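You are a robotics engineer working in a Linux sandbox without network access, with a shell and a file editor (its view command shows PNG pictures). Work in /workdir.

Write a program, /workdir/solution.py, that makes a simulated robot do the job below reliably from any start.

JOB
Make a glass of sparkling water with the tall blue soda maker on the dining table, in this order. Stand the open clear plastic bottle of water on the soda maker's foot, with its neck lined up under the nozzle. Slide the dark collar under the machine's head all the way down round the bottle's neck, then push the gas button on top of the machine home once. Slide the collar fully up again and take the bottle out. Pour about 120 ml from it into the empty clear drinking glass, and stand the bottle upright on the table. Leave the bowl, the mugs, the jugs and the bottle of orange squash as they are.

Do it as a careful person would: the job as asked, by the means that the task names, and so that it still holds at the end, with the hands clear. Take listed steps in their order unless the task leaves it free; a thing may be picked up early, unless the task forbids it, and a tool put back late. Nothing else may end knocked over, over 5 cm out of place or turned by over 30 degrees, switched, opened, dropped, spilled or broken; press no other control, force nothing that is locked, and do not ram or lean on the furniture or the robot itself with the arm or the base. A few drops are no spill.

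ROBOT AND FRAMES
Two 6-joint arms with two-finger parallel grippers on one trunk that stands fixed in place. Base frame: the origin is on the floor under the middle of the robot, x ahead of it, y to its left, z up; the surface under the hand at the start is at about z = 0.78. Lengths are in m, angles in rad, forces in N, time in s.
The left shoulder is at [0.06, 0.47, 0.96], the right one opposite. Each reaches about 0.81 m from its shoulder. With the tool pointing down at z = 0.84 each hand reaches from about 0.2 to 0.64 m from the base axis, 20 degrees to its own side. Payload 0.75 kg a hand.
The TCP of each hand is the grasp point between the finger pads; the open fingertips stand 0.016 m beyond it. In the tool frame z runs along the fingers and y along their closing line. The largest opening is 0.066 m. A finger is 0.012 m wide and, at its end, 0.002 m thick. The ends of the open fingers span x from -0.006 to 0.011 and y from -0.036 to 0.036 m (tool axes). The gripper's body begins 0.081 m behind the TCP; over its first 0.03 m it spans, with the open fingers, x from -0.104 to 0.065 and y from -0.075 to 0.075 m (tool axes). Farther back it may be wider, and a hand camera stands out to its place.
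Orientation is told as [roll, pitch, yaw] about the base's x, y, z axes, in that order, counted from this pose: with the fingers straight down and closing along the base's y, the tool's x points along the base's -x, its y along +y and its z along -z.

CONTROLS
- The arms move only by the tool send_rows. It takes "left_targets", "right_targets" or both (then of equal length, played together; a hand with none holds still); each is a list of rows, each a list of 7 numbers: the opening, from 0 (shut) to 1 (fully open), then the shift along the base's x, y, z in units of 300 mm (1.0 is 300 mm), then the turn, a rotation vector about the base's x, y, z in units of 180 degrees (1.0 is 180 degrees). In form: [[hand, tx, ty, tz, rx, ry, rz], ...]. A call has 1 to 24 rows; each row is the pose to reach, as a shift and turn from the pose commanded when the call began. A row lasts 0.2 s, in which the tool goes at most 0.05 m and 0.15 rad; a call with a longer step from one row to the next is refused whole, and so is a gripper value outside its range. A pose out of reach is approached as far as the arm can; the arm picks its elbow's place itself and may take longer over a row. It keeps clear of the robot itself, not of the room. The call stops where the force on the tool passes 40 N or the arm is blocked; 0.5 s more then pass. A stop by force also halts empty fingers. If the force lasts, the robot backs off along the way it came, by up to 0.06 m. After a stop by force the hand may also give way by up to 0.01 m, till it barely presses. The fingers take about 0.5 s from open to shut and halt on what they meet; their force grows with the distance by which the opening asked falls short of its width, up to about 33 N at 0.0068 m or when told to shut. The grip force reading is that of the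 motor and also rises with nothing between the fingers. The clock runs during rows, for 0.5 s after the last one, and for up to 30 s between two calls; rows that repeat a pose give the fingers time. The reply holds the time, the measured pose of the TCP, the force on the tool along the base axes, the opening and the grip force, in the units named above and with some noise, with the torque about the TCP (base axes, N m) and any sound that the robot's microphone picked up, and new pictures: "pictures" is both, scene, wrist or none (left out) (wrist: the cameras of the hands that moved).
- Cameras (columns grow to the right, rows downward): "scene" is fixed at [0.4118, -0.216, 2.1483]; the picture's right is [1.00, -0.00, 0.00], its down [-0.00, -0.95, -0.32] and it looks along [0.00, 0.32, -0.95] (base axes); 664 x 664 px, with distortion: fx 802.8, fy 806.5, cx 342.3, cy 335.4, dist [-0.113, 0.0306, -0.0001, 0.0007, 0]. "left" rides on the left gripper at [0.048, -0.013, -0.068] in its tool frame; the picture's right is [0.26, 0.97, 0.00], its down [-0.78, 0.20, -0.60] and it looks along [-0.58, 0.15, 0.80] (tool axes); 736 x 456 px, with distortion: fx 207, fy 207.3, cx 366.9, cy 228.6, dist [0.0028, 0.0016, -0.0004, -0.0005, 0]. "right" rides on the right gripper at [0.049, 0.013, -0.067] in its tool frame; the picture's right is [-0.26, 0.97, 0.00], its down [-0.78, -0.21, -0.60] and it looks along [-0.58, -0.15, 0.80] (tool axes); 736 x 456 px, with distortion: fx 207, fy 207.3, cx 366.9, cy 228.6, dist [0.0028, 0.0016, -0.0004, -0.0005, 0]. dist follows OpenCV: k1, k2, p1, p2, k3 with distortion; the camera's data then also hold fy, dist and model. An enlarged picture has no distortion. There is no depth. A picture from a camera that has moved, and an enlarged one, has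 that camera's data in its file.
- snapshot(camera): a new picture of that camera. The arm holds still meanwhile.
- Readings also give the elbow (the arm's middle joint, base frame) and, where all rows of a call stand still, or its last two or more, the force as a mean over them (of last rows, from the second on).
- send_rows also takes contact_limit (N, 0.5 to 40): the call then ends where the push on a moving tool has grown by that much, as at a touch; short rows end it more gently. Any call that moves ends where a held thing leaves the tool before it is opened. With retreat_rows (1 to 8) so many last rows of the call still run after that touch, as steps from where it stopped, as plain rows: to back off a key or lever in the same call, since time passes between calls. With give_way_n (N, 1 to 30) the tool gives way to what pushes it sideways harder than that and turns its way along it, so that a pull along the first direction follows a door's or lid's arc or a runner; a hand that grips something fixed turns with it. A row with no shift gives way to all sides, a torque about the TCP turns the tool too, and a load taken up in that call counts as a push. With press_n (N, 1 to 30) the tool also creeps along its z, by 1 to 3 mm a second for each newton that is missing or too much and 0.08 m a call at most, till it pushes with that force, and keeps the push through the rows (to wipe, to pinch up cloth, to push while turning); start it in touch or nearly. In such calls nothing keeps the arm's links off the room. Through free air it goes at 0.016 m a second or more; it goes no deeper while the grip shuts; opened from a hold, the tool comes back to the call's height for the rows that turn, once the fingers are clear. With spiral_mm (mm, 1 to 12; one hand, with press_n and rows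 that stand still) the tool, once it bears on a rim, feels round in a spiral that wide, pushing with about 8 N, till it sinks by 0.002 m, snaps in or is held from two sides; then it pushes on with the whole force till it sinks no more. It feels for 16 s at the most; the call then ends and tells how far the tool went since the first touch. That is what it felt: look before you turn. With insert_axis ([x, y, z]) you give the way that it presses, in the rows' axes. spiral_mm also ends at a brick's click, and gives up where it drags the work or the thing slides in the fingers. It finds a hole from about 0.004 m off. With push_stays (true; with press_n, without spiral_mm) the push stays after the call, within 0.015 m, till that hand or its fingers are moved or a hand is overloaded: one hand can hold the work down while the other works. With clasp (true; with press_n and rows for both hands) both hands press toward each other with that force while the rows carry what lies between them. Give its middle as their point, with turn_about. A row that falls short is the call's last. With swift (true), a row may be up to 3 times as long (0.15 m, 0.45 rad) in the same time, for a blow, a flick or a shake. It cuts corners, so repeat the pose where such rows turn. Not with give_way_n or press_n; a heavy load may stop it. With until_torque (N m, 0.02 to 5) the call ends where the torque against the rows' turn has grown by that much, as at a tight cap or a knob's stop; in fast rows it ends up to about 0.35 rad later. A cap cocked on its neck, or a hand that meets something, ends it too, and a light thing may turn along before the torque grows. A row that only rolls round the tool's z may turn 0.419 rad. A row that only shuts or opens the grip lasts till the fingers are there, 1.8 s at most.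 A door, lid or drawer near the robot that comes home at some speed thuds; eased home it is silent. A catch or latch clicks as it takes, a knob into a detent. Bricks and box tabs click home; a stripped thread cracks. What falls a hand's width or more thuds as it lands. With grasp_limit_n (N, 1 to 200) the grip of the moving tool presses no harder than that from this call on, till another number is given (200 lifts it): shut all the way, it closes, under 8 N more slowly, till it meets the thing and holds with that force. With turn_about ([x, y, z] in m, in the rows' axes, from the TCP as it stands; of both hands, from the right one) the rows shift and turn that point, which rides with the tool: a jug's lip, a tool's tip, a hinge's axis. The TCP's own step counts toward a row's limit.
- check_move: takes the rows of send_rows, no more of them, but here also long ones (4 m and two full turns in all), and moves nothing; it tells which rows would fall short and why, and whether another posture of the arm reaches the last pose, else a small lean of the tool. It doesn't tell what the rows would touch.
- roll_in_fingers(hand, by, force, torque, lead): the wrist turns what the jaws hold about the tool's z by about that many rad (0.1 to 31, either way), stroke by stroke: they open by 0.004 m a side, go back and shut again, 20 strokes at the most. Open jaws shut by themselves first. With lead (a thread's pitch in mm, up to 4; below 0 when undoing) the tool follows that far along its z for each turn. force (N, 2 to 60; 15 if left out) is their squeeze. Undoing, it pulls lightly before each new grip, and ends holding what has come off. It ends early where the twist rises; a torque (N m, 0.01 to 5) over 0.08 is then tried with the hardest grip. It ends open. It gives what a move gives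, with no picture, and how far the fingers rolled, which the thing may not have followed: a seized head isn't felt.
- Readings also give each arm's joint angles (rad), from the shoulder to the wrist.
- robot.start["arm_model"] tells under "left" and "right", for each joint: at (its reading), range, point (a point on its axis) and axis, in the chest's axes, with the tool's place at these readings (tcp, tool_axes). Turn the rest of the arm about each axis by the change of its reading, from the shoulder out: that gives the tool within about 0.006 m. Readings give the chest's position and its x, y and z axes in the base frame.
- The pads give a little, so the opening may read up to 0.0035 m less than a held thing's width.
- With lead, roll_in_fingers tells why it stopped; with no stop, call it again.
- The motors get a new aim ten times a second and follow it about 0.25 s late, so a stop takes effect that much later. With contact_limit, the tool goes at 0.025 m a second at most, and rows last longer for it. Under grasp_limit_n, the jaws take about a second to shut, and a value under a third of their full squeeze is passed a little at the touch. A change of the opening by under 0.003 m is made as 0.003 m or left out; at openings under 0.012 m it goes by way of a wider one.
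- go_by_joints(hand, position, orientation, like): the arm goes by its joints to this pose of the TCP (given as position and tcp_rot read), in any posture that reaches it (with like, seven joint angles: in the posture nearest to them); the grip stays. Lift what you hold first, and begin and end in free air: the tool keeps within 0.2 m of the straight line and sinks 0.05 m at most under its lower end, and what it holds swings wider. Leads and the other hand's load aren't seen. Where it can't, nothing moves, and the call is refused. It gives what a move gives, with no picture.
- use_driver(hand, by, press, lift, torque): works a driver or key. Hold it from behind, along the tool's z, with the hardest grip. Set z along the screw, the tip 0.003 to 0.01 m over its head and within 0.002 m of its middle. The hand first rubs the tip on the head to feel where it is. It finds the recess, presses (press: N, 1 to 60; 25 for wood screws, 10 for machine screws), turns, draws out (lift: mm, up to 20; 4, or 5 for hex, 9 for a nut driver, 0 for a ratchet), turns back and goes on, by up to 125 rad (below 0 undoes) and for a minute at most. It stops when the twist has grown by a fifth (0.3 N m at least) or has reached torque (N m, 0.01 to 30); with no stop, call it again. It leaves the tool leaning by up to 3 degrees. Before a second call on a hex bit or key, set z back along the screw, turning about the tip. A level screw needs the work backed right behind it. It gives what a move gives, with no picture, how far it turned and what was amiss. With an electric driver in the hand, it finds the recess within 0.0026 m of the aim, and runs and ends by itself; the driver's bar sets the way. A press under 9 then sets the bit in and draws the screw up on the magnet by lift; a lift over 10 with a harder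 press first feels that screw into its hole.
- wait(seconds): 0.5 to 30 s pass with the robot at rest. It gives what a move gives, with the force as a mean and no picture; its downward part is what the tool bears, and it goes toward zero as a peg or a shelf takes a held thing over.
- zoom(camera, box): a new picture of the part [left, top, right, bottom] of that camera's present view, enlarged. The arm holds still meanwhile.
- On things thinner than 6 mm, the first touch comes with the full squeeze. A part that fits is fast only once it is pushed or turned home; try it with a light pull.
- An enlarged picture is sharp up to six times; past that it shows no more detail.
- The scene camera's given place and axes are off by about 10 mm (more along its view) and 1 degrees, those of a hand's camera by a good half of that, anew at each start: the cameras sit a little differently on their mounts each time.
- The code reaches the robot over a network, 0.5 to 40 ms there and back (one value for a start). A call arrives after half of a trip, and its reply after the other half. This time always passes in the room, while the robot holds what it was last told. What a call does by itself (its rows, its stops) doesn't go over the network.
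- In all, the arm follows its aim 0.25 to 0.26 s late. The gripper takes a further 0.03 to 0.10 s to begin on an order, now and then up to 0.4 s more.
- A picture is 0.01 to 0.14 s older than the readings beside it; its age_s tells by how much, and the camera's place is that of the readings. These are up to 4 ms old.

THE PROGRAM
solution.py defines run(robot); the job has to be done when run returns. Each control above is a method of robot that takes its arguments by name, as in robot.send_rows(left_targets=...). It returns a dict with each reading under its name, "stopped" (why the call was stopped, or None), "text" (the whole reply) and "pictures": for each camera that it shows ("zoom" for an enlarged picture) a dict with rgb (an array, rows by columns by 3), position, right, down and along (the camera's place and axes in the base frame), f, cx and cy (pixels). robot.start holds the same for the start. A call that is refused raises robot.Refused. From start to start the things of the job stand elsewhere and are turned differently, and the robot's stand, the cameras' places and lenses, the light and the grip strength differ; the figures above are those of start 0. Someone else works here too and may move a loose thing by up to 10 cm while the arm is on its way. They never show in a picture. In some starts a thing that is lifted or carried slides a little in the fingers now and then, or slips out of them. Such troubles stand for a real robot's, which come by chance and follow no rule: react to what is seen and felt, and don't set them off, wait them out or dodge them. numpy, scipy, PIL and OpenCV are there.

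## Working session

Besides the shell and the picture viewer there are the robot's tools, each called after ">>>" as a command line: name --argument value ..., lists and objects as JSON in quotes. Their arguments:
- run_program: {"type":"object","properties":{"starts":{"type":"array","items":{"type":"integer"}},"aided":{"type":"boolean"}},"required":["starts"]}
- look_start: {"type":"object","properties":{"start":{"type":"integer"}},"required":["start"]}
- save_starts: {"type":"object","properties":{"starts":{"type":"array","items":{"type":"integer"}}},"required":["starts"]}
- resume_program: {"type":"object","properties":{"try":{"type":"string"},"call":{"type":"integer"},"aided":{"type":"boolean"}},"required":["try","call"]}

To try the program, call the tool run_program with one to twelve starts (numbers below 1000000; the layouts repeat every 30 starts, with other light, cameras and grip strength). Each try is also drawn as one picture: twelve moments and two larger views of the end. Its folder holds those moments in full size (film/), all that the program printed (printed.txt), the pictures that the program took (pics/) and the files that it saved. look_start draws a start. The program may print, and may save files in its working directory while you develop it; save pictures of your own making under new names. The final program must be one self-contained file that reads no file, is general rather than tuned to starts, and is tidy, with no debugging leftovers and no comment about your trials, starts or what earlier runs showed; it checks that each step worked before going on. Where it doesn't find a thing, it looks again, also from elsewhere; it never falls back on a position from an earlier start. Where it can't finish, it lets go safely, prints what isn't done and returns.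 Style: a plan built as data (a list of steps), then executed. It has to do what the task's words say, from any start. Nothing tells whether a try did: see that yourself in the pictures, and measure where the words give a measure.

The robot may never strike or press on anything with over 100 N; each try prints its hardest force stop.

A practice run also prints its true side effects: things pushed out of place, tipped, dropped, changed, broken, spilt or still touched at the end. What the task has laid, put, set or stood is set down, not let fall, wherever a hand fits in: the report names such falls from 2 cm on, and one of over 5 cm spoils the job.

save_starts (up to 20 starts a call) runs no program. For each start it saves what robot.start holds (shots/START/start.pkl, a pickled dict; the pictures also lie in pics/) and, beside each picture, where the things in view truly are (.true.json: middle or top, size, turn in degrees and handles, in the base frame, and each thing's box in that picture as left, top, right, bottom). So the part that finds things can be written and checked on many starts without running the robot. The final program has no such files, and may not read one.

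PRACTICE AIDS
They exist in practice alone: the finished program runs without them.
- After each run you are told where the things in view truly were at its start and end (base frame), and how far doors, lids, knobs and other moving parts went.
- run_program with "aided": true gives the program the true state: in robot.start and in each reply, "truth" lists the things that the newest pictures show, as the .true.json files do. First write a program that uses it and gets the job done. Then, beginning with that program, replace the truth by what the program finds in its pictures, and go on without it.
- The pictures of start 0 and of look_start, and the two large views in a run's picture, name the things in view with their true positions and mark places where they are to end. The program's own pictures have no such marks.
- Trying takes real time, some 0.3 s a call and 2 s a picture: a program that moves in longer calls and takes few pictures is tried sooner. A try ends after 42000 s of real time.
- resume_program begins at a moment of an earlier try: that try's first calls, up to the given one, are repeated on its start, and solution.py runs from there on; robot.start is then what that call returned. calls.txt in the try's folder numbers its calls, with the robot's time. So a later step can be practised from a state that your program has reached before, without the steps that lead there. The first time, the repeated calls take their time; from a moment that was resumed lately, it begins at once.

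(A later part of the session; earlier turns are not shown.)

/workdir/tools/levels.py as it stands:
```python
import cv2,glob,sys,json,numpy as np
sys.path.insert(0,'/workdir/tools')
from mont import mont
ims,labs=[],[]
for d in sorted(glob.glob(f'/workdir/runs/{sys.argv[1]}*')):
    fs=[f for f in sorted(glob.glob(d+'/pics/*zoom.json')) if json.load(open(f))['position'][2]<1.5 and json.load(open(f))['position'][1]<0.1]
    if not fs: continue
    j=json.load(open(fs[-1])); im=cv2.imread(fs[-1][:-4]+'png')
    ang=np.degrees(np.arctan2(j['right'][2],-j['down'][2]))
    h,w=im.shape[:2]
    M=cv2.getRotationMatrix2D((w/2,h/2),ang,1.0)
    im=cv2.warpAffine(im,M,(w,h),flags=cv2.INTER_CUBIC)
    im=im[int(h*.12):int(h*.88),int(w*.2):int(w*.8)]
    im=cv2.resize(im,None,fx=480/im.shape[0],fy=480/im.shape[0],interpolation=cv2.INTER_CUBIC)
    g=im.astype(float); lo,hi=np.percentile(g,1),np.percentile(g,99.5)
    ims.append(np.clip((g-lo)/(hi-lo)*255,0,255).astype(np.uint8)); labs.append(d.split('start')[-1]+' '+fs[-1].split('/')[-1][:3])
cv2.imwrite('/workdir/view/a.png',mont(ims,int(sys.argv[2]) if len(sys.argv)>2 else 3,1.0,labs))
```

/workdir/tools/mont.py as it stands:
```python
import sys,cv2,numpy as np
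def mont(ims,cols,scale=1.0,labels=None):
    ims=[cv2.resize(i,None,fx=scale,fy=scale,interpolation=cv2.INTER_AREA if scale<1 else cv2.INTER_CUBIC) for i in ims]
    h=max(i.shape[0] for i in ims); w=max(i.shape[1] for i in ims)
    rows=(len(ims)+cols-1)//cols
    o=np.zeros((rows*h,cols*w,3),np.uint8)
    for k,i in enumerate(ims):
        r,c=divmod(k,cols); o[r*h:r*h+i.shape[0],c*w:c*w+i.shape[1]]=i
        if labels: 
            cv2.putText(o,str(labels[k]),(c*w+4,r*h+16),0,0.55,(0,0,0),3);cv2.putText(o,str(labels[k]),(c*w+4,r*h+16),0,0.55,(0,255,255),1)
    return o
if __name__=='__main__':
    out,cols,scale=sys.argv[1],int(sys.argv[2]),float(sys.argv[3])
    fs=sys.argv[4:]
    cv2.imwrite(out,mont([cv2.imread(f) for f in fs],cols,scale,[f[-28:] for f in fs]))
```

View /workdir/view/a.png

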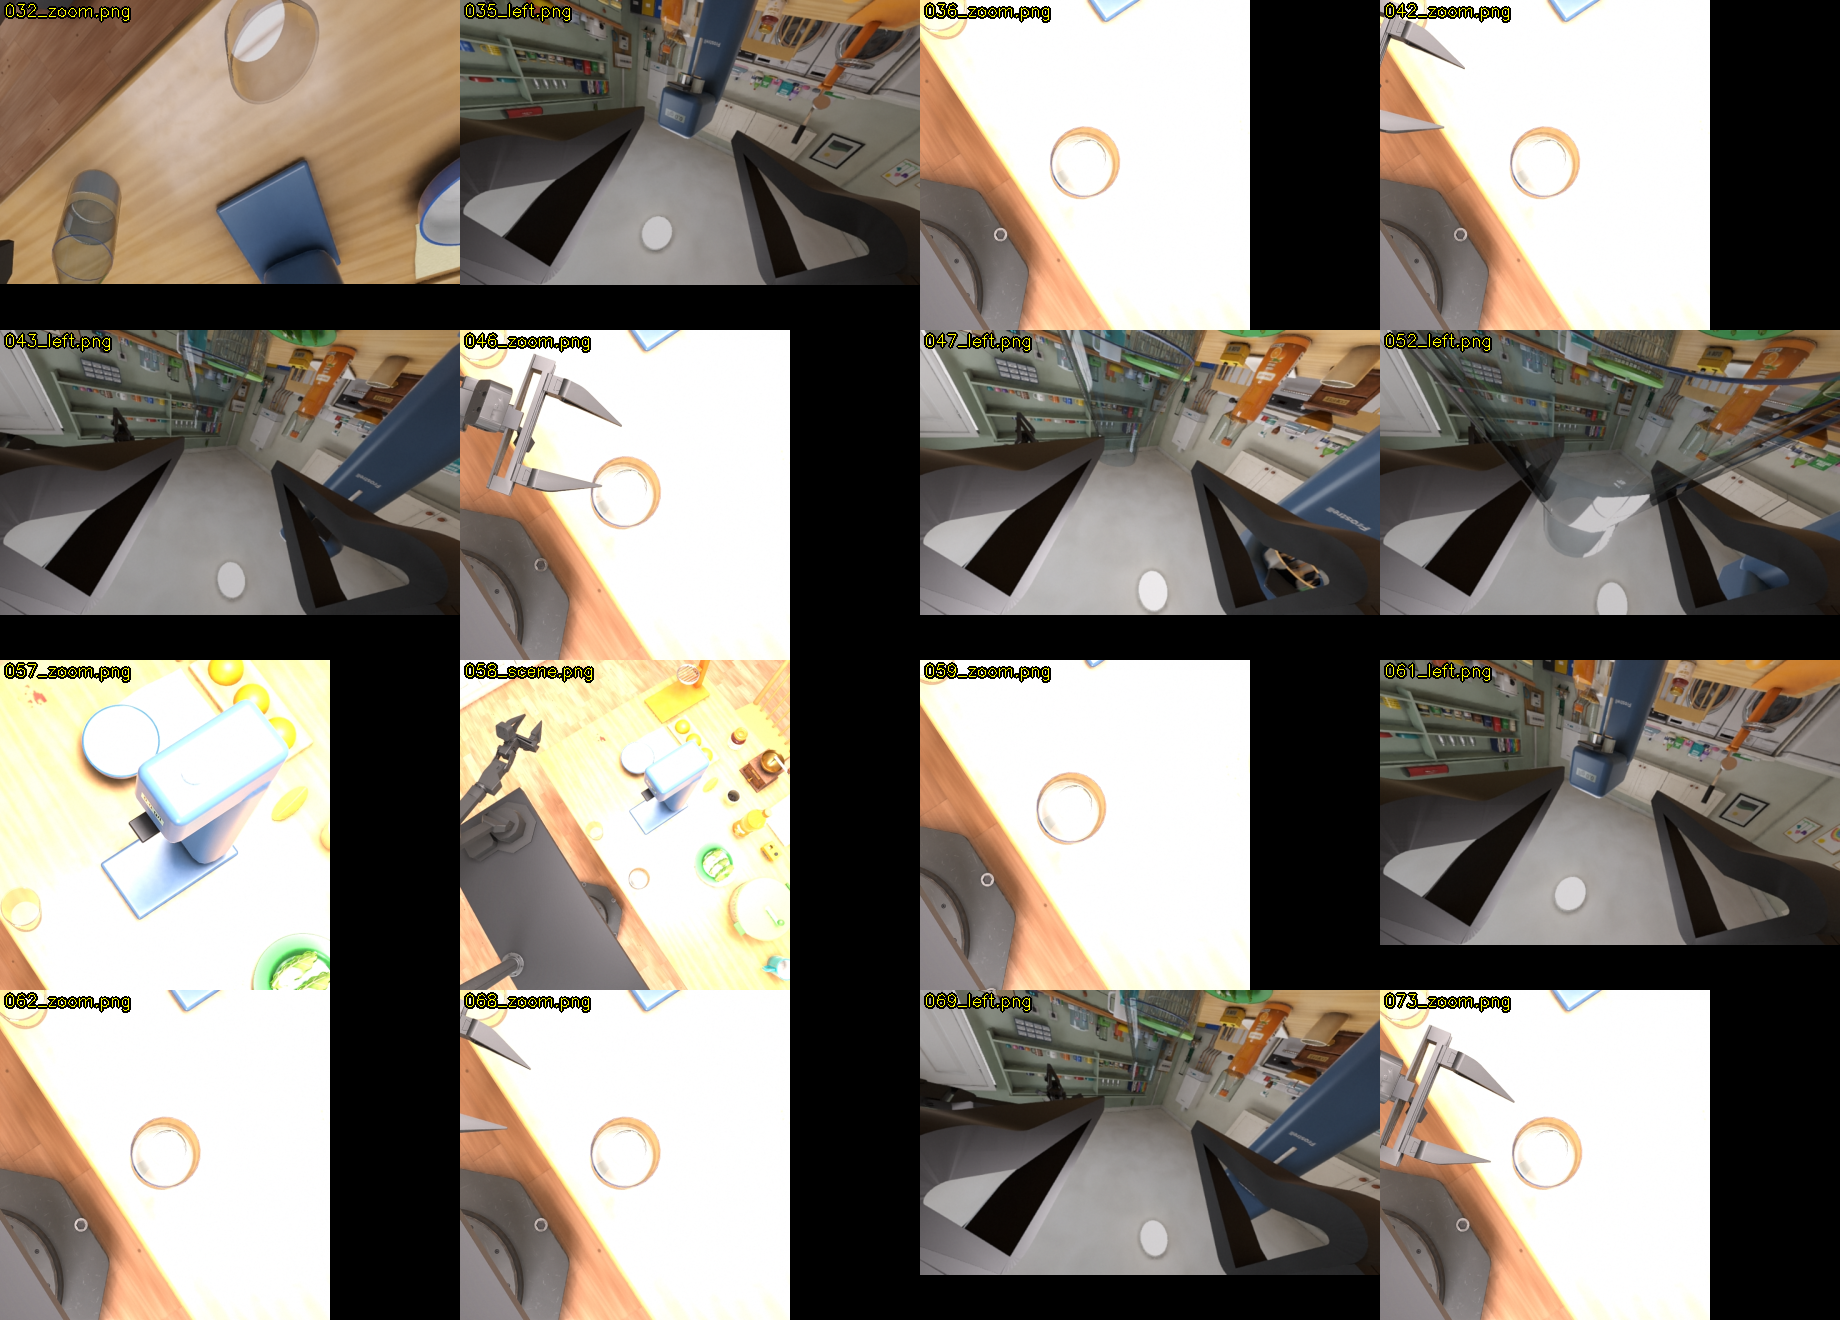

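>>> run_program --starts '[136,137,138,139,140,141,142,143,144,145,146,147]'

```text
start 136: the program ran to its end; ended at 343 s after 327 calls; force stops 0; side effects: none; picture: runs/036_start136/film.png
truly, at the start (base frame, m): soda bottle middle [0.434, -0.045, 0.894], turned -58.0 degrees; soda maker's seat top [0.59, 0.3, 0.795], turned -90.0 degrees; soda maker collar middle [0.585, 0.3, 1.15], slid to 0.0006 (shut 0.0, open 0.095); soda maker gas button middle [0.61, 0.3, 1.236], slid to -0.0 (shut 0.0, open 0.004); juice glass middle [0.407, 0.322, 0.828], turned -86.0 degrees; dining table top [0.44, 0.02, 0.78], turned 90.0 degrees; soda maker middle [0.625, 0.3, 1.006], turned -90.0 degrees
truly, at the end (base frame, m): soda bottle middle [0.441, 0.166, 0.894], turned -40.0 degrees; soda maker's seat top [0.577, 0.299, 0.795], turned -90.0 degrees; soda maker collar middle [0.571, 0.299, 1.151], slid to 0.0 (shut 0.0, open 0.095); soda maker gas button middle [0.597, 0.299, 1.236], slid to -0.0 (shut 0.0, open 0.004); juice glass middle [0.407, 0.322, 0.828], turned -85.0 degrees; dining table top [0.44, 0.02, 0.78], turned 90.0 degrees
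truly, parts that move: soda maker collar slides from 0 (shut) to 95 (open) mm: 0.6 at the start, -0 to 95 on the way, 0 at the end; soda maker gas button slides from 0 (shut) to 4 (open) mm: -0 at the start, -0 to 4 on the way, -0 at the end; salad spinner lid turns from 0 (shut) to 105 (open) degrees: -0 at the start, -0 to -0 on the way, -0 at the end; salad spinner basket turns from 0 (shut) to 360 (open) degrees: -0 at the start, -0 to -0 on the way, -0 at the end; salad spinner crank turns from 0 (shut) to 360 (open) degrees: -0 at the start, -0 to -0 on the way, -0 at the end
Done: find the soda maker, the bottle and the glass.
Done: stand the bottle under the nozzle.
Done: slide the collar down.
Done: push the gas button.
Done: slide the collar up.
Done: point the right hand's camera at the glass.
Done: take the bottle out.
The glass holds about 114 ml.
Done: pour 120 ml into the glass.
Done: stand the bottle on the table.

start 137: the program ran to its end; ended at 370 s after 365 calls; force stops 0; side effects: none; picture: runs/036_start137/film.png
truly, at the start (base frame, m): soda bottle middle [0.375, 0.045, 0.894], turned 84.0 degrees; soda maker's seat top [0.59, 0.3, 0.795], turned -90.0 degrees; soda maker collar middle [0.585, 0.3, 1.15], slid to 0.0006 (shut 0.0, open 0.095); soda maker gas button middle [0.61, 0.3, 1.236], slid to -0.0 (shut 0.0, open 0.004); juice glass middle [0.431, 0.339, 0.828], turned 31.0 degrees; dining table top [0.44, 0.02, 0.78], turned 90.0 degrees; soda maker middle [0.625, 0.3, 1.006], turned -90.0 degrees
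truly, at the end (base frame, m): soda bottle middle [0.438, 0.173, 0.894], turned 95.0 degrees; soda maker's seat top [0.587, 0.298, 0.795], turned -89.0 degrees; soda maker collar middle [0.582, 0.298, 1.151], slid to 0.0002 (shut 0.0, open 0.095); soda maker gas button middle [0.607, 0.298, 1.236], slid to -0.0 (shut 0.0, open 0.004); juice glass middle [0.431, 0.339, 0.828], turned 31.0 degrees; dining table top [0.44, 0.02, 0.78], turned 90.0 degrees
truly, parts that move: soda maker collar slides from 0 (shut) to 95 (open) mm: 0.6 at the start, -0 to 95 on the way, 0.2 at the end; soda maker gas button slides from 0 (shut) to 4 (open) mm: -0 at the start, -0 to 4 on the way, -0 at the end; salad spinner crank turns from 0 (shut) to 360 (open) degrees: -0 at the start, -0 to -0 on the way, -0 at the end; salad spinner lid turns from 0 (shut) to 105 (open) degrees: -0 at the start, -0 to -0 on the way, -0 at the end
Done: find the soda maker, the bottle and the glass.
Done: stand the bottle under the nozzle.
Done: slide the collar down.
Done: push the gas button.
Done: slide the collar up.
Done: point the right hand's camera at the glass.
Trying to take the bottle out: the bottle has slid in the fingers.
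Done: take the bottle out.
The glass holds about 126 ml.
Done: pour 120 ml into the glass.
Done: stand the bottle on the table.

start 138: the program ran to its end; ended at 400 s after 381 calls; force stops 0; side effects: none; picture: runs/036_start138/film.png
truly, at the start (base frame, m): soda bottle middle [0.451, -0.059, 0.894], turned 25.0 degrees; soda maker's seat top [0.59, 0.2, 0.795], turned -90.0 degrees; soda maker collar middle [0.585, 0.2, 1.15], slid to 0.0006 (shut 0.0, open 0.095); soda maker gas button middle [0.61, 0.2, 1.236], slid to -0.0 (shut 0.0, open 0.004); juice glass middle [0.378, 0.376, 0.828], turned 77.0 degrees; dining table top [0.44, -0.08, 0.78], turned 90.0 degrees
truly, at the end (base frame, m): soda bottle middle [0.411, 0.227, 0.894], turned 55.0 degrees; soda maker's seat top [0.589, 0.198, 0.795], turned -89.0 degrees; soda maker collar middle [0.584, 0.198, 1.151], slid to 0.0001 (shut 0.0, open 0.095); soda maker gas button middle [0.609, 0.198, 1.236], slid to -0.0 (shut 0.0, open 0.004); juice glass middle [0.378, 0.376, 0.828], turned 77.0 degrees; dining table top [0.44, -0.08, 0.78], turned 90.0 degrees
truly, parts that move: soda maker collar slides from 0 (shut) to 95 (open) mm: 0.6 at the start, -0 to 95 on the way, 0.1 at the end; soda maker gas button slides from 0 (shut) to 4 (open) mm: -0 at the start, -0 to 4 on the way, -0 at the end; salad spinner lid turns from 0 (shut) to 105 (open) degrees: -0 at the start, -0 to -0 on the way, -0 at the end; salad spinner basket turns from 0 (shut) to 360 (open) degrees: -0 at the start, -0 to -0 on the way, -0 at the end
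Done: find the soda maker, the bottle and the glass.
Done: stand the bottle under the nozzle.
Done: slide the collar down.
Done: push the gas button.
Done: slide the collar up.
Done: point the right hand's camera at the glass.
Done: take the bottle out.
The glass holds about 130 ml.
Done: pour 120 ml into the glass.
Done: stand the bottle on the table.

start 139: the program ran to its end; ended at 328 s after 313 calls; force stops 0; side effects: none; picture: runs/036_start139/film.png
truly, at the start (base frame, m): soda bottle middle [0.368, -0.103, 0.894], turned 143.0 degrees; soda maker's seat top [0.59, 0.2, 0.795], turned -90.0 degrees; soda maker collar middle [0.585, 0.2, 1.15], slid to 0.0006 (shut 0.0, open 0.095); soda maker gas button middle [0.61, 0.2, 1.236], slid to -0.0 (shut 0.0, open 0.004); juice glass middle [0.528, 0.429, 0.828], turned -115.0 degrees; dining table top [0.44, -0.08, 0.78], turned 90.0 degrees
truly, at the end (base frame, m): soda bottle middle [0.446, 0.324, 0.894], turned -176.0 degrees; soda maker's seat top [0.588, 0.196, 0.795], turned -89.0 degrees; soda maker collar middle [0.583, 0.196, 1.151], slid to 0.0001 (shut 0.0, open 0.095); soda maker gas button middle [0.608, 0.196, 1.236], slid to -0.0 (shut 0.0, open 0.004); juice glass middle [0.528, 0.429, 0.828], turned -115.0 degrees; dining table top [0.44, -0.08, 0.78], turned 90.0 degrees
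truly, parts that move: soda maker collar slides from 0 (shut) to 95 (open) mm: 0.6 at the start, -0 to 95 on the way, 0.1 at the end; soda maker gas button slides from 0 (shut) to 4 (open) mm: -0 at the start, -0 to 4 on the way, -0 at the end; salad spinner lid turns from 0 (shut) to 105 (open) degrees: -0 at the start, -0 to -0 on the way, -0 at the end; salad spinner crank turns from 0 (shut) to 360 (open) degrees: -0 at the start, -0 to -0 on the way, -0 at the end; salad spinner basket turns from 0 (shut) to 360 (open) degrees: -0 at the start, -0 to -0 on the way, -0 at the end
Done: find the soda maker, the bottle and the glass.
Done: stand the bottle under the nozzle.
Done: slide the collar down.
Done: push the gas button.
Done: slide the collar up.
Done: point the right hand's camera at the glass.
Done: take the bottle out.
The glass holds about 115 ml.
Done: pour 120 ml into the glass.
Done: stand the bottle on the table.

start 140: the program ran to its end; ended at 402 s after 395 calls; force stops 0; side effects: none; picture: runs/036_start140/film.png
truly, at the start (base frame, m): soda bottle middle [0.344, 0.104, 0.894], turned -146.0 degrees; soda maker's seat top [0.59, 0.2, 0.795], turned -90.0 degrees; soda maker collar middle [0.585, 0.2, 1.15], slid to 0.0006 (shut 0.0, open 0.095); soda maker gas button middle [0.61, 0.2, 1.236], slid to -0.0 (shut 0.0, open 0.004); juice glass middle [0.492, 0.397, 0.828], turned -131.0 degrees; dining table top [0.44, -0.08, 0.78], turned 90.0 degrees
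truly, at the end (base frame, m): soda bottle middle [0.411, 0.246, 0.894], turned -132.0 degrees; soda maker's seat top [0.584, 0.196, 0.795], turned -89.0 degrees; soda maker collar middle [0.579, 0.196, 1.151], slid to 0.0001 (shut 0.0, open 0.095); soda maker gas button middle [0.604, 0.197, 1.236], slid to -0.0 (shut 0.0, open 0.004); juice glass middle [0.492, 0.397, 0.828], turned -131.0 degrees; dining table top [0.44, -0.08, 0.78], turned 90.0 degrees
truly, parts that move: soda maker collar slides from 0 (shut) to 95 (open) mm: 0.6 at the start, -0 to 95 on the way, 0.1 at the end; soda maker gas button slides from 0 (shut) to 4 (open) mm: -0 at the start, -0 to 4 on the way, -0 at the end; salad spinner crank turns from 0 (shut) to 360 (open) degrees: -0 at the start, -0 to -0 on the way, -0 at the end; salad spinner lid turns from 0 (shut) to 105 (open) degrees: -0 at the start, -0 to -0 on the way, -0 at the end; salad spinner basket turns from 0 (shut) to 360 (open) degrees: -0 at the start, -0 to -0 on the way, -0 at the end
Done: find the soda maker, the bottle and the glass.
Done: stand the bottle under the nozzle.
Done: slide the collar down.
Done: push the gas button.
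Done: slide the collar up.
Done: point the right hand's camera at the glass.
Done: take the bottle out.
Trying to pour 120 ml into the glass: the bottle has slid in the fingers.
The glass holds about 125 ml.
Done: pour 120 ml into the glass.
Done: stand the bottle on the table.

start 141: the program ran to its end; ended at 340 s after 322 calls; force stops 0; side effects: none; picture: runs/036_start141/film.png
truly, at the start (base frame, m): soda bottle middle [0.538, 0.042, 0.894], turned -53.0 degrees; soda maker's seat top [0.59, 0.2, 0.795], turned -90.0 degrees; soda maker collar middle [0.585, 0.2, 1.15], slid to 0.0006 (shut 0.0, open 0.095); soda maker gas button middle [0.61, 0.2, 1.236], slid to -0.0 (shut 0.0, open 0.004); juice glass middle [0.525, 0.362, 0.828], turned 166.0 degrees; dining table top [0.44, -0.08, 0.78], turned 90.0 degrees
truly, at the end (base frame, m): soda bottle middle [0.425, 0.213, 0.894], turned -46.0 degrees; soda maker's seat top [0.589, 0.198, 0.795], turned -89.0 degrees; soda maker collar middle [0.584, 0.198, 1.151], slid to 0.0001 (shut 0.0, open 0.095); soda maker gas button middle [0.609, 0.199, 1.236], slid to -0.0 (shut 0.0, open 0.004); juice glass middle [0.525, 0.362, 0.828], turned 166.0 degrees; dining table top [0.44, -0.08, 0.78], turned 90.0 degrees
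truly, parts that move: soda maker collar slides from 0 (shut) to 95 (open) mm: 0.6 at the start, -0 to 95 on the way, 0.1 at the end; soda maker gas button slides from 0 (shut) to 4 (open) mm: -0 at the start, -0 to 4 on the way, -0 at the end; salad spinner lid turns from 0 (shut) to 105 (open) degrees: -0 at the start, -0 to -0 on the way, -0 at the end; salad spinner crank turns from 0 (shut) to 360 (open) degrees: -0 at the start, -0 to -0 on the way, -0 at the end; salad spinner basket turns from 0 (shut) to 360 (open) degrees: -0 at the start, -0 to -0 on the way, -0 at the end
Done: find the soda maker, the bottle and the glass.
Done: stand the bottle under the nozzle.
Done: slide the collar down.
Done: push the gas button.
Done: slide the collar up.
Done: point the right hand's camera at the glass.
Done: take the bottle out.
The glass holds about 118 ml.
Done: pour 120 ml into the glass.
Done: stand the bottle on the table.

start 142: the program ran to its end; ended at 398 s after 381 calls; force stops 0; side effects: none; picture: runs/036_start142/film.png
truly, at the start (base frame, m): soda bottle middle [0.528, -0.012, 0.894], turned 7.0 degrees; soda maker's seat top [0.59, 0.2, 0.795], turned -90.0 degrees; soda maker collar middle [0.585, 0.2, 1.15], slid to 0.0006 (shut 0.0, open 0.095); soda maker gas button middle [0.61, 0.2, 1.236], slid to -0.0 (shut 0.0, open 0.004); juice glass middle [0.435, 0.329, 0.828], turned -97.0 degrees; dining table top [0.44, -0.08, 0.78], turned 90.0 degrees
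truly, at the end (base frame, m): soda bottle middle [0.411, 0.176, 0.894], turned 32.0 degrees; soda maker's seat top [0.582, 0.2, 0.795], turned -90.0 degrees; soda maker collar middle [0.577, 0.2, 1.151], slid to 0.0001 (shut 0.0, open 0.095); soda maker gas button middle [0.602, 0.2, 1.236], slid to -0.0 (shut 0.0, open 0.004); juice glass middle [0.435, 0.329, 0.828], turned -97.0 degrees; dining table top [0.44, -0.08, 0.78], turned 90.0 degrees
truly, parts that move: soda maker collar slides from 0 (shut) to 95 (open) mm: 0.6 at the start, -0 to 95 on the way, 0.1 at the end; soda maker gas button slides from 0 (shut) to 4 (open) mm: -0 at the start, -0 to 4 on the way, -0 at the end; salad spinner lid turns from 0 (shut) to 105 (open) degrees: -0 at the start, -0 to -0 on the way, -0 at the end; salad spinner crank turns from 0 (shut) to 360 (open) degrees: -0 at the start, -0 to -0 on the way, -0 at the end; salad spinner basket turns from 0 (shut) to 360 (open) degrees: -0 at the start, -0 to -0 on the way, -0 at the end
Done: find the soda maker, the bottle and the glass.
Done: stand the bottle under the nozzle.
Done: slide the collar down.
Done: push the gas button.
Done: slide the collar up.
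Done: point the right hand's camera at the glass.
Done: take the bottle out.
The glass holds about 123 ml.
Done: pour 120 ml into the glass.
Done: stand the bottle on the table.

start 143: the program ran to its end; ended at 346 s after 333 calls; force stops 0; side effects: none; picture: runs/036_start143/film.png
truly, at the start (base frame, m): soda bottle middle [0.354, 0.065, 0.894], turned -25.0 degrees; soda maker's seat top [0.59, 0.25, 0.795], turned -90.0 degrees; soda maker collar middle [0.585, 0.25, 1.15], slid to 0.0006 (shut 0.0, open 0.095); soda maker gas button middle [0.61, 0.25, 1.236], slid to -0.0 (shut 0.0, open 0.004); juice glass middle [0.446, 0.415, 0.828], turned -176.0 degrees; dining table top [0.44, -0.03, 0.78], turned 90.0 degrees; soda maker middle [0.625, 0.25, 1.006], turned -90.0 degrees
truly, at the end (base frame, m): soda bottle middle [0.408, 0.268, 0.894], turned 2.0 degrees; soda maker's seat top [0.58, 0.249, 0.795], turned -90.0 degrees; soda maker collar middle [0.575, 0.249, 1.151], slid to 0.0001 (shut 0.0, open 0.095); soda maker gas button middle [0.6, 0.249, 1.236], slid to -0.0 (shut 0.0, open 0.004); juice glass middle [0.446, 0.415, 0.828], turned -176.0 degrees; dining table top [0.44, -0.03, 0.78], turned 90.0 degrees
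truly, parts that move: soda maker collar slides from 0 (shut) to 95 (open) mm: 0.6 at the start, -0 to 95 on the way, 0.1 at the end; soda maker gas button slides from 0 (shut) to 4 (open) mm: -0 at the start, -0 to 4 on the way, -0 at the end; salad spinner crank turns from 0 (shut) to 360 (open) degrees: -0 at the start, -0 to -0 on the way, -0 at the end; salad spinner lid turns from 0 (shut) to 105 (open) degrees: -0 at the start, -0 to -0 on the way, -0 at the end; salad spinner basket turns from 0 (shut) to 360 (open) degrees: -0 at the start, -0 to -0 on the way, -0 at the end
Done: find the soda maker, the bottle and the glass.
Done: stand the bottle under the nozzle.
Done: slide the collar down.
Done: push the gas button.
Done: slide the collar up.
Done: point the right hand's camera at the glass.
Done: take the bottle out.
The glass holds about 118 ml.
Done: pour 120 ml into the glass.
Done: stand the bottle on the table.

start 144: the program ran to its end; ended at 323 s after 316 calls; force stops 0; side effects: none; picture: runs/036_start144/film.png
truly, at the start (base frame, m): soda bottle middle [0.407, 0.026, 0.894], turned -131.0 degrees; soda maker's seat top [0.59, 0.2, 0.795], turned -90.0 degrees; soda maker collar middle [0.585, 0.2, 1.15], slid to 0.0006 (shut 0.0, open 0.095); soda maker gas button middle [0.61, 0.2, 1.236], slid to -0.0 (shut 0.0, open 0.004); juice glass middle [0.516, 0.399, 0.828], turned -100.0 degrees; dining table top [0.44, -0.08, 0.78], turned 90.0 degrees
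truly, at the end (base frame, m): soda bottle middle [0.417, 0.244, 0.894], turned -112.0 degrees; soda maker's seat top [0.588, 0.198, 0.795], turned -90.0 degrees; soda maker collar middle [0.583, 0.198, 1.15], slid to 0.0004 (shut 0.0, open 0.095); soda maker gas button middle [0.608, 0.198, 1.236], slid to -0.0 (shut 0.0, open 0.004); juice glass middle [0.516, 0.399, 0.828], turned -100.0 degrees; dining table top [0.44, -0.08, 0.78], turned 90.0 degrees
truly, parts that move: soda maker collar slides from 0 (shut) to 95 (open) mm: 0.6 at the start, 0.3 to 95 on the way, 0.4 at the end; soda maker gas button slides from 0 (shut) to 4 (open) mm: -0 at the start, -0 to 4 on the way, -0 at the end; salad spinner crank turns from 0 (shut) to 360 (open) degrees: -0 at the start, -0 to -0 on the way, -0 at the end; salad spinner lid turns from 0 (shut) to 105 (open) degrees: -0 at the start, -0 to -0 on the way, -0 at the end; salad spinner basket turns from 0 (shut) to 360 (open) degrees: -0 at the start, -0 to -0 on the way, -0 at the end
Done: find the soda maker, the bottle and the glass.
Done: stand the bottle under the nozzle.
Done: slide the collar down.
Done: push the gas button.
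Done: slide the collar up.
Done: point the right hand's camera at the glass.
Done: take the bottle out.
The glass holds about 118 ml.
Done: pour 120 ml into the glass.
Done: stand the bottle on the table.

start 145: the program ran to its end; ended at 327 s after 321 calls; force stops 0; side effects: none; picture: runs/036_start145/film.png
truly, at the start (base frame, m): soda bottle middle [0.392, 0.071, 0.894], turned 30.0 degrees; soda maker's seat top [0.59, 0.2, 0.795], turned -90.0 degrees; soda maker collar middle [0.585, 0.2, 1.15], slid to 0.0006 (shut 0.0, open 0.095); soda maker gas button middle [0.61, 0.2, 1.236], slid to -0.0 (shut 0.0, open 0.004); juice glass middle [0.484, 0.333, 0.828], turned -70.0 degrees; dining table top [0.44, -0.08, 0.78], turned 90.0 degrees
truly, at the end (base frame, m): soda bottle middle [0.418, 0.184, 0.894], turned 43.0 degrees; soda maker's seat top [0.589, 0.197, 0.795], turned -89.0 degrees; soda maker collar middle [0.584, 0.197, 1.151], slid to 0.0 (shut 0.0, open 0.095); soda maker gas button middle [0.609, 0.198, 1.236], slid to -0.0 (shut 0.0, open 0.004); juice glass middle [0.484, 0.333, 0.828], turned -70.0 degrees; dining table top [0.44, -0.08, 0.78], turned 90.0 degrees
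truly, parts that move: soda maker collar slides from 0 (shut) to 95 (open) mm: 0.6 at the start, -0 to 95 on the way, 0 at the end; soda maker gas button slides from 0 (shut) to 4 (open) mm: -0 at the start, -0 to 4 on the way, -0 at the end; salad spinner crank turns from 0 (shut) to 360 (open) degrees: -0 at the start, -0 to -0 on the way, -0 at the end; salad spinner lid turns from 0 (shut) to 105 (open) degrees: -0 at the start, -0 to -0 on the way, -0 at the end; salad spinner basket turns from 0 (shut) to 360 (open) degrees: -0 at the start, -0 to -0 on the way, -0 at the end
Done: find the soda maker, the bottle and the glass.
Done: stand the bottle under the nozzle.
Done: slide the collar down.
Done: push the gas button.
Done: slide the collar up.
Done: point the right hand's camera at the glass.
Done: take the bottle out.
The glass holds about 123 ml.
Done: pour 120 ml into the glass.
Done: stand the bottle on the table.

start 146: the program ran to its end; ended at 380 s after 369 calls; force stops 0; side effects: none; picture: runs/036_start146/film.png
truly, at the start (base frame, m): soda bottle middle [0.481, -0.097, 0.894], turned -139.0 degrees; soda maker's seat top [0.59, 0.2, 0.795], turned -90.0 degrees; soda maker collar middle [0.585, 0.2, 1.15], slid to 0.0006 (shut 0.0, open 0.095); soda maker gas button middle [0.61, 0.2, 1.236], slid to -0.0 (shut 0.0, open 0.004); juice glass middle [0.479, 0.324, 0.828], turned -12.0 degrees; dining table top [0.44, -0.08, 0.78], turned 90.0 degrees
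truly, at the end (base frame, m): soda bottle middle [0.406, 0.173, 0.894], turned -109.0 degrees; soda maker's seat top [0.581, 0.198, 0.795], turned -89.0 degrees; soda maker collar middle [0.576, 0.198, 1.151], slid to 0.0001 (shut 0.0, open 0.095); soda maker gas button middle [0.601, 0.198, 1.236], slid to -0.0 (shut 0.0, open 0.004); juice glass middle [0.479, 0.324, 0.828], turned -12.0 degrees; dining table top [0.44, -0.08, 0.78], turned 90.0 degrees
truly, parts that move: soda maker collar slides from 0 (shut) to 95 (open) mm: 0.6 at the start, -0 to 95 on the way, 0.1 at the end; soda maker gas button slides from 0 (shut) to 4 (open) mm: -0 at the start, -0 to 4 on the way, -0 at the end; salad spinner lid turns from 0 (shut) to 105 (open) degrees: -0 at the start, -0 to -0 on the way, -0 at the end; salad spinner crank turns from 0 (shut) to 360 (open) degrees: -0 at the start, -0 to -0 on the way, -0 at the end; salad spinner basket turns from 0 (shut) to 360 (open) degrees: -0 at the start, -0 to -0 on the way, -0 at the end
Done: find the soda maker, the bottle and the glass.
Done: stand the bottle under the nozzle.
Done: slide the collar down.
Done: push the gas button.
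Done: slide the collar up.
Done: point the right hand's camera at the glass.
Done: take the bottle out.
The glass holds about 125 ml.
Done: pour 120 ml into the glass.
Done: stand the bottle on the table.

start 147: the program ran to its end; ended at 321 s after 309 calls; force stops 0; side effects: none; picture: runs/036_start147/film.png
truly, at the start (base frame, m): soda bottle middle [0.355, 0.085, 0.894], turned -70.0 degrees; soda maker's seat top [0.59, 0.2, 0.795], turned -90.0 degrees; soda maker collar middle [0.585, 0.2, 1.15], slid to 0.0006 (shut 0.0, open 0.095); soda maker gas button middle [0.61, 0.2, 1.236], slid to -0.0 (shut 0.0, open 0.004); juice glass middle [0.453, 0.443, 0.828], turned 170.0 degrees; dining table top [0.44, -0.08, 0.78], turned 90.0 degrees
truly, at the end (base frame, m): soda bottle middle [0.444, 0.319, 0.894], turned -39.0 degrees; soda maker's seat top [0.587, 0.198, 0.795], turned -89.0 degrees; soda maker collar middle [0.582, 0.198, 1.151], slid to 0.0001 (shut 0.0, open 0.095); soda maker gas button middle [0.607, 0.198, 1.236], slid to -0.0 (shut 0.0, open 0.004); juice glass middle [0.453, 0.443, 0.828], turned 170.0 degrees; dining table top [0.44, -0.08, 0.78], turned 90.0 degrees
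truly, parts that move: soda maker collar slides from 0 (shut) to 95 (open) mm: 0.6 at the start, -0 to 95 on the way, 0.1 at the end; soda maker gas button slides from 0 (shut) to 4 (open) mm: -0 at the start, -0 to 4 on the way, -0 at the end; salad spinner crank turns from 0 (shut) to 360 (open) degrees: -0 at the start, -0 to -0 on the way, -0 at the end; salad spinner lid turns from 0 (shut) to 105 (open) degrees: -0 at the start, -0 to -0 on the way, -0 at the end; salad spinner basket turns from 0 (shut) to 360 (open) degrees: -0 at the start, -0 to -0 on the way, -0 at the end
Done: find the soda maker, the bottle and the glass.
Done: stand the bottle under the nozzle.
Done: slide the collar down.
Done: push the gas button.
Done: slide the collar up.
Done: point the right hand's camera at the glass.
Done: take the bottle out.
The glass holds about 115 ml.
Done: pour 120 ml into the glass.
Done: stand the bottle on the table.
```

```bash
cd /workdir && md5sum solution.py solution_v035.py && python3 tools/levels.py 036 4 && python3 -c "
import cv2
a=cv2.imread('view/a.png'); cv2.imwrite('view/a.png',cv2.resize(a,None,fx=0.7,fy=0.7,interpolation=cv2.INTER_AREA))" && python3 - <<'E'
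import cv2,glob,sys
sys.path.insert(0,'tools')
from mont import mont
ds=sorted(glob.glob('runs/036*'))
cv2.imwrite('view/b.png',mont([cv2.imread(d+'/film.png')[640:1000,120:520] for d in ds],4,0.9,[d[-3:] for d in ds]))
E
grep -H -E "Trying|Not done" runs/03[456]_*/printed.txt; grep -h "glass holds" runs/03[456]_*/printed.txt | awk '{print $5}' | sort -n | tr '\n' ' '; echo; grep -c "^Done" runs/03[456]_*/printed.txt | cut -d: -f2 | sort | uniq -c; grep -n -E "open\(|pickle|truth|TRUTH|import " solution.py
```

```text
56af930e650a570086388353153572b7  solution.py
56af930e650a570086388353153572b7  solution_v035.py
runs/034_start121/printed.txt:Trying to pour 120 ml into the glass: the bottle has slid in the fingers.
runs/034_start121/printed.txt:Trying to pour 120 ml into the glass: the bottle has slid in the fingers.
runs/035_start131/printed.txt:Trying to pour 120 ml into the glass: the bottle has slid in the fingers.
runs/035_start134/printed.txt:Trying to stand the bottle under the nozzle: the bottle is not where it was seen.
runs/036_start137/printed.txt:Trying to take the bottle out: the bottle has slid in the fingers.
runs/036_start140/printed.txt:Trying to pour 120 ml into the glass: the bottle has slid in the fingers.
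114 115 115 115 115 116 116 116 116 118 118 118 121 121 121 121 123 123 123 123 125 125 125 125 125 126 126 128 129 130 
     30 9
10:from collections import namedtuple
12:import cv2
13:import numpy as np
14:from scipy.spatial import ConvexHull
15:from scipy.spatial.transform import Rotation
```

View /workdir/view/a.png

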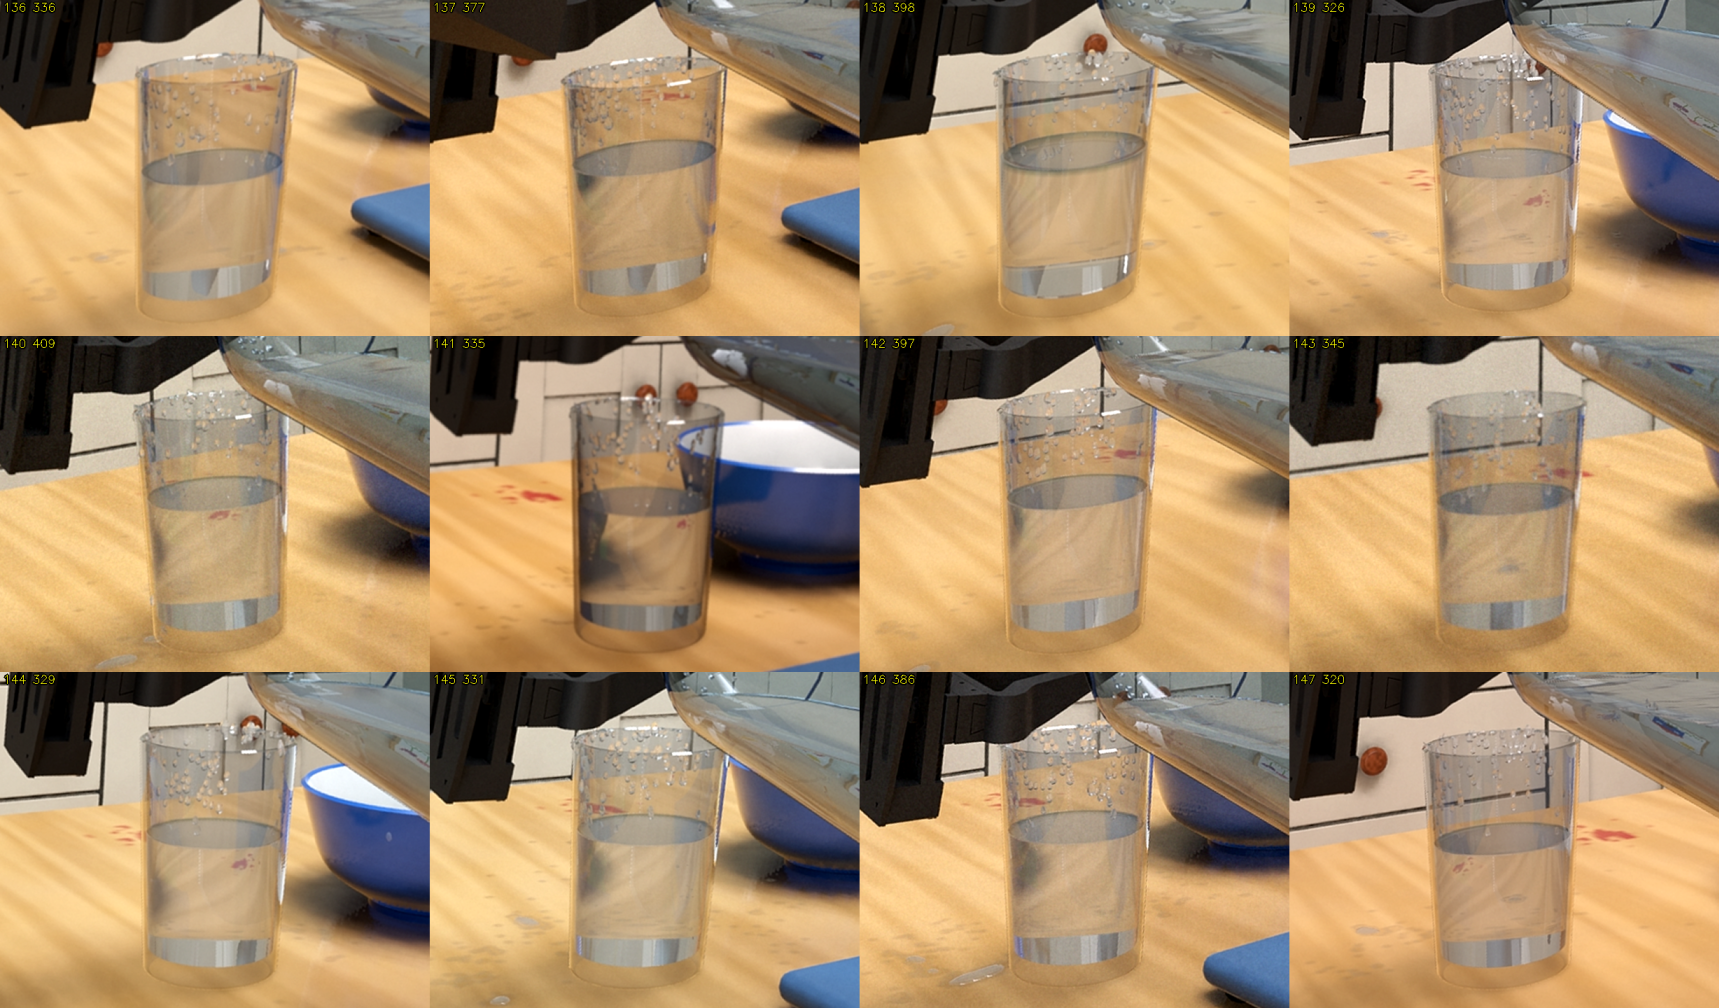

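View /workdir/view/b.png

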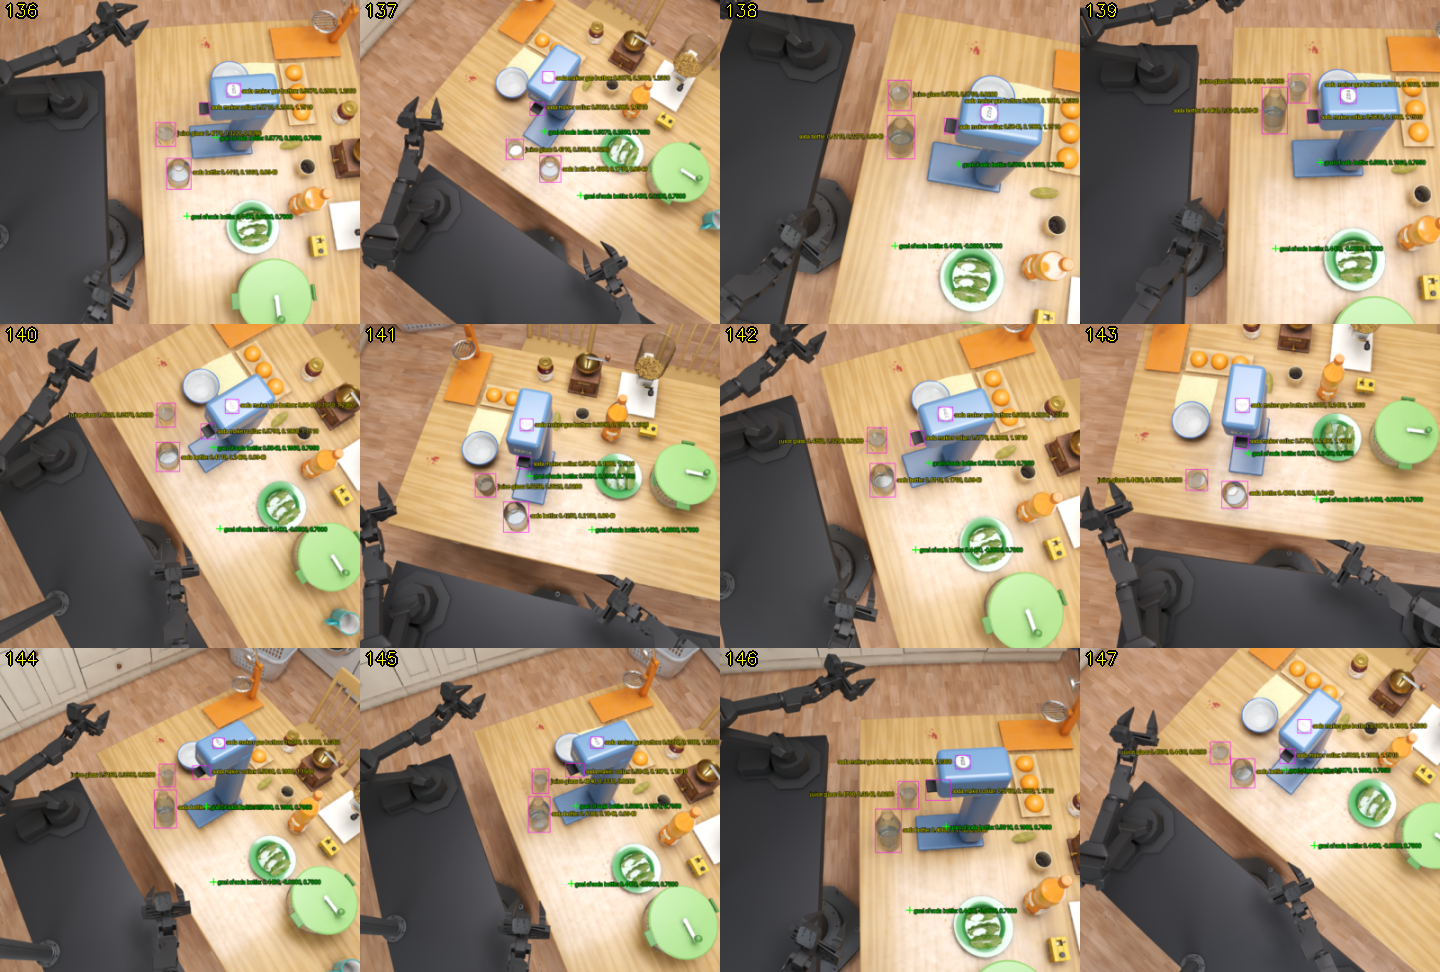

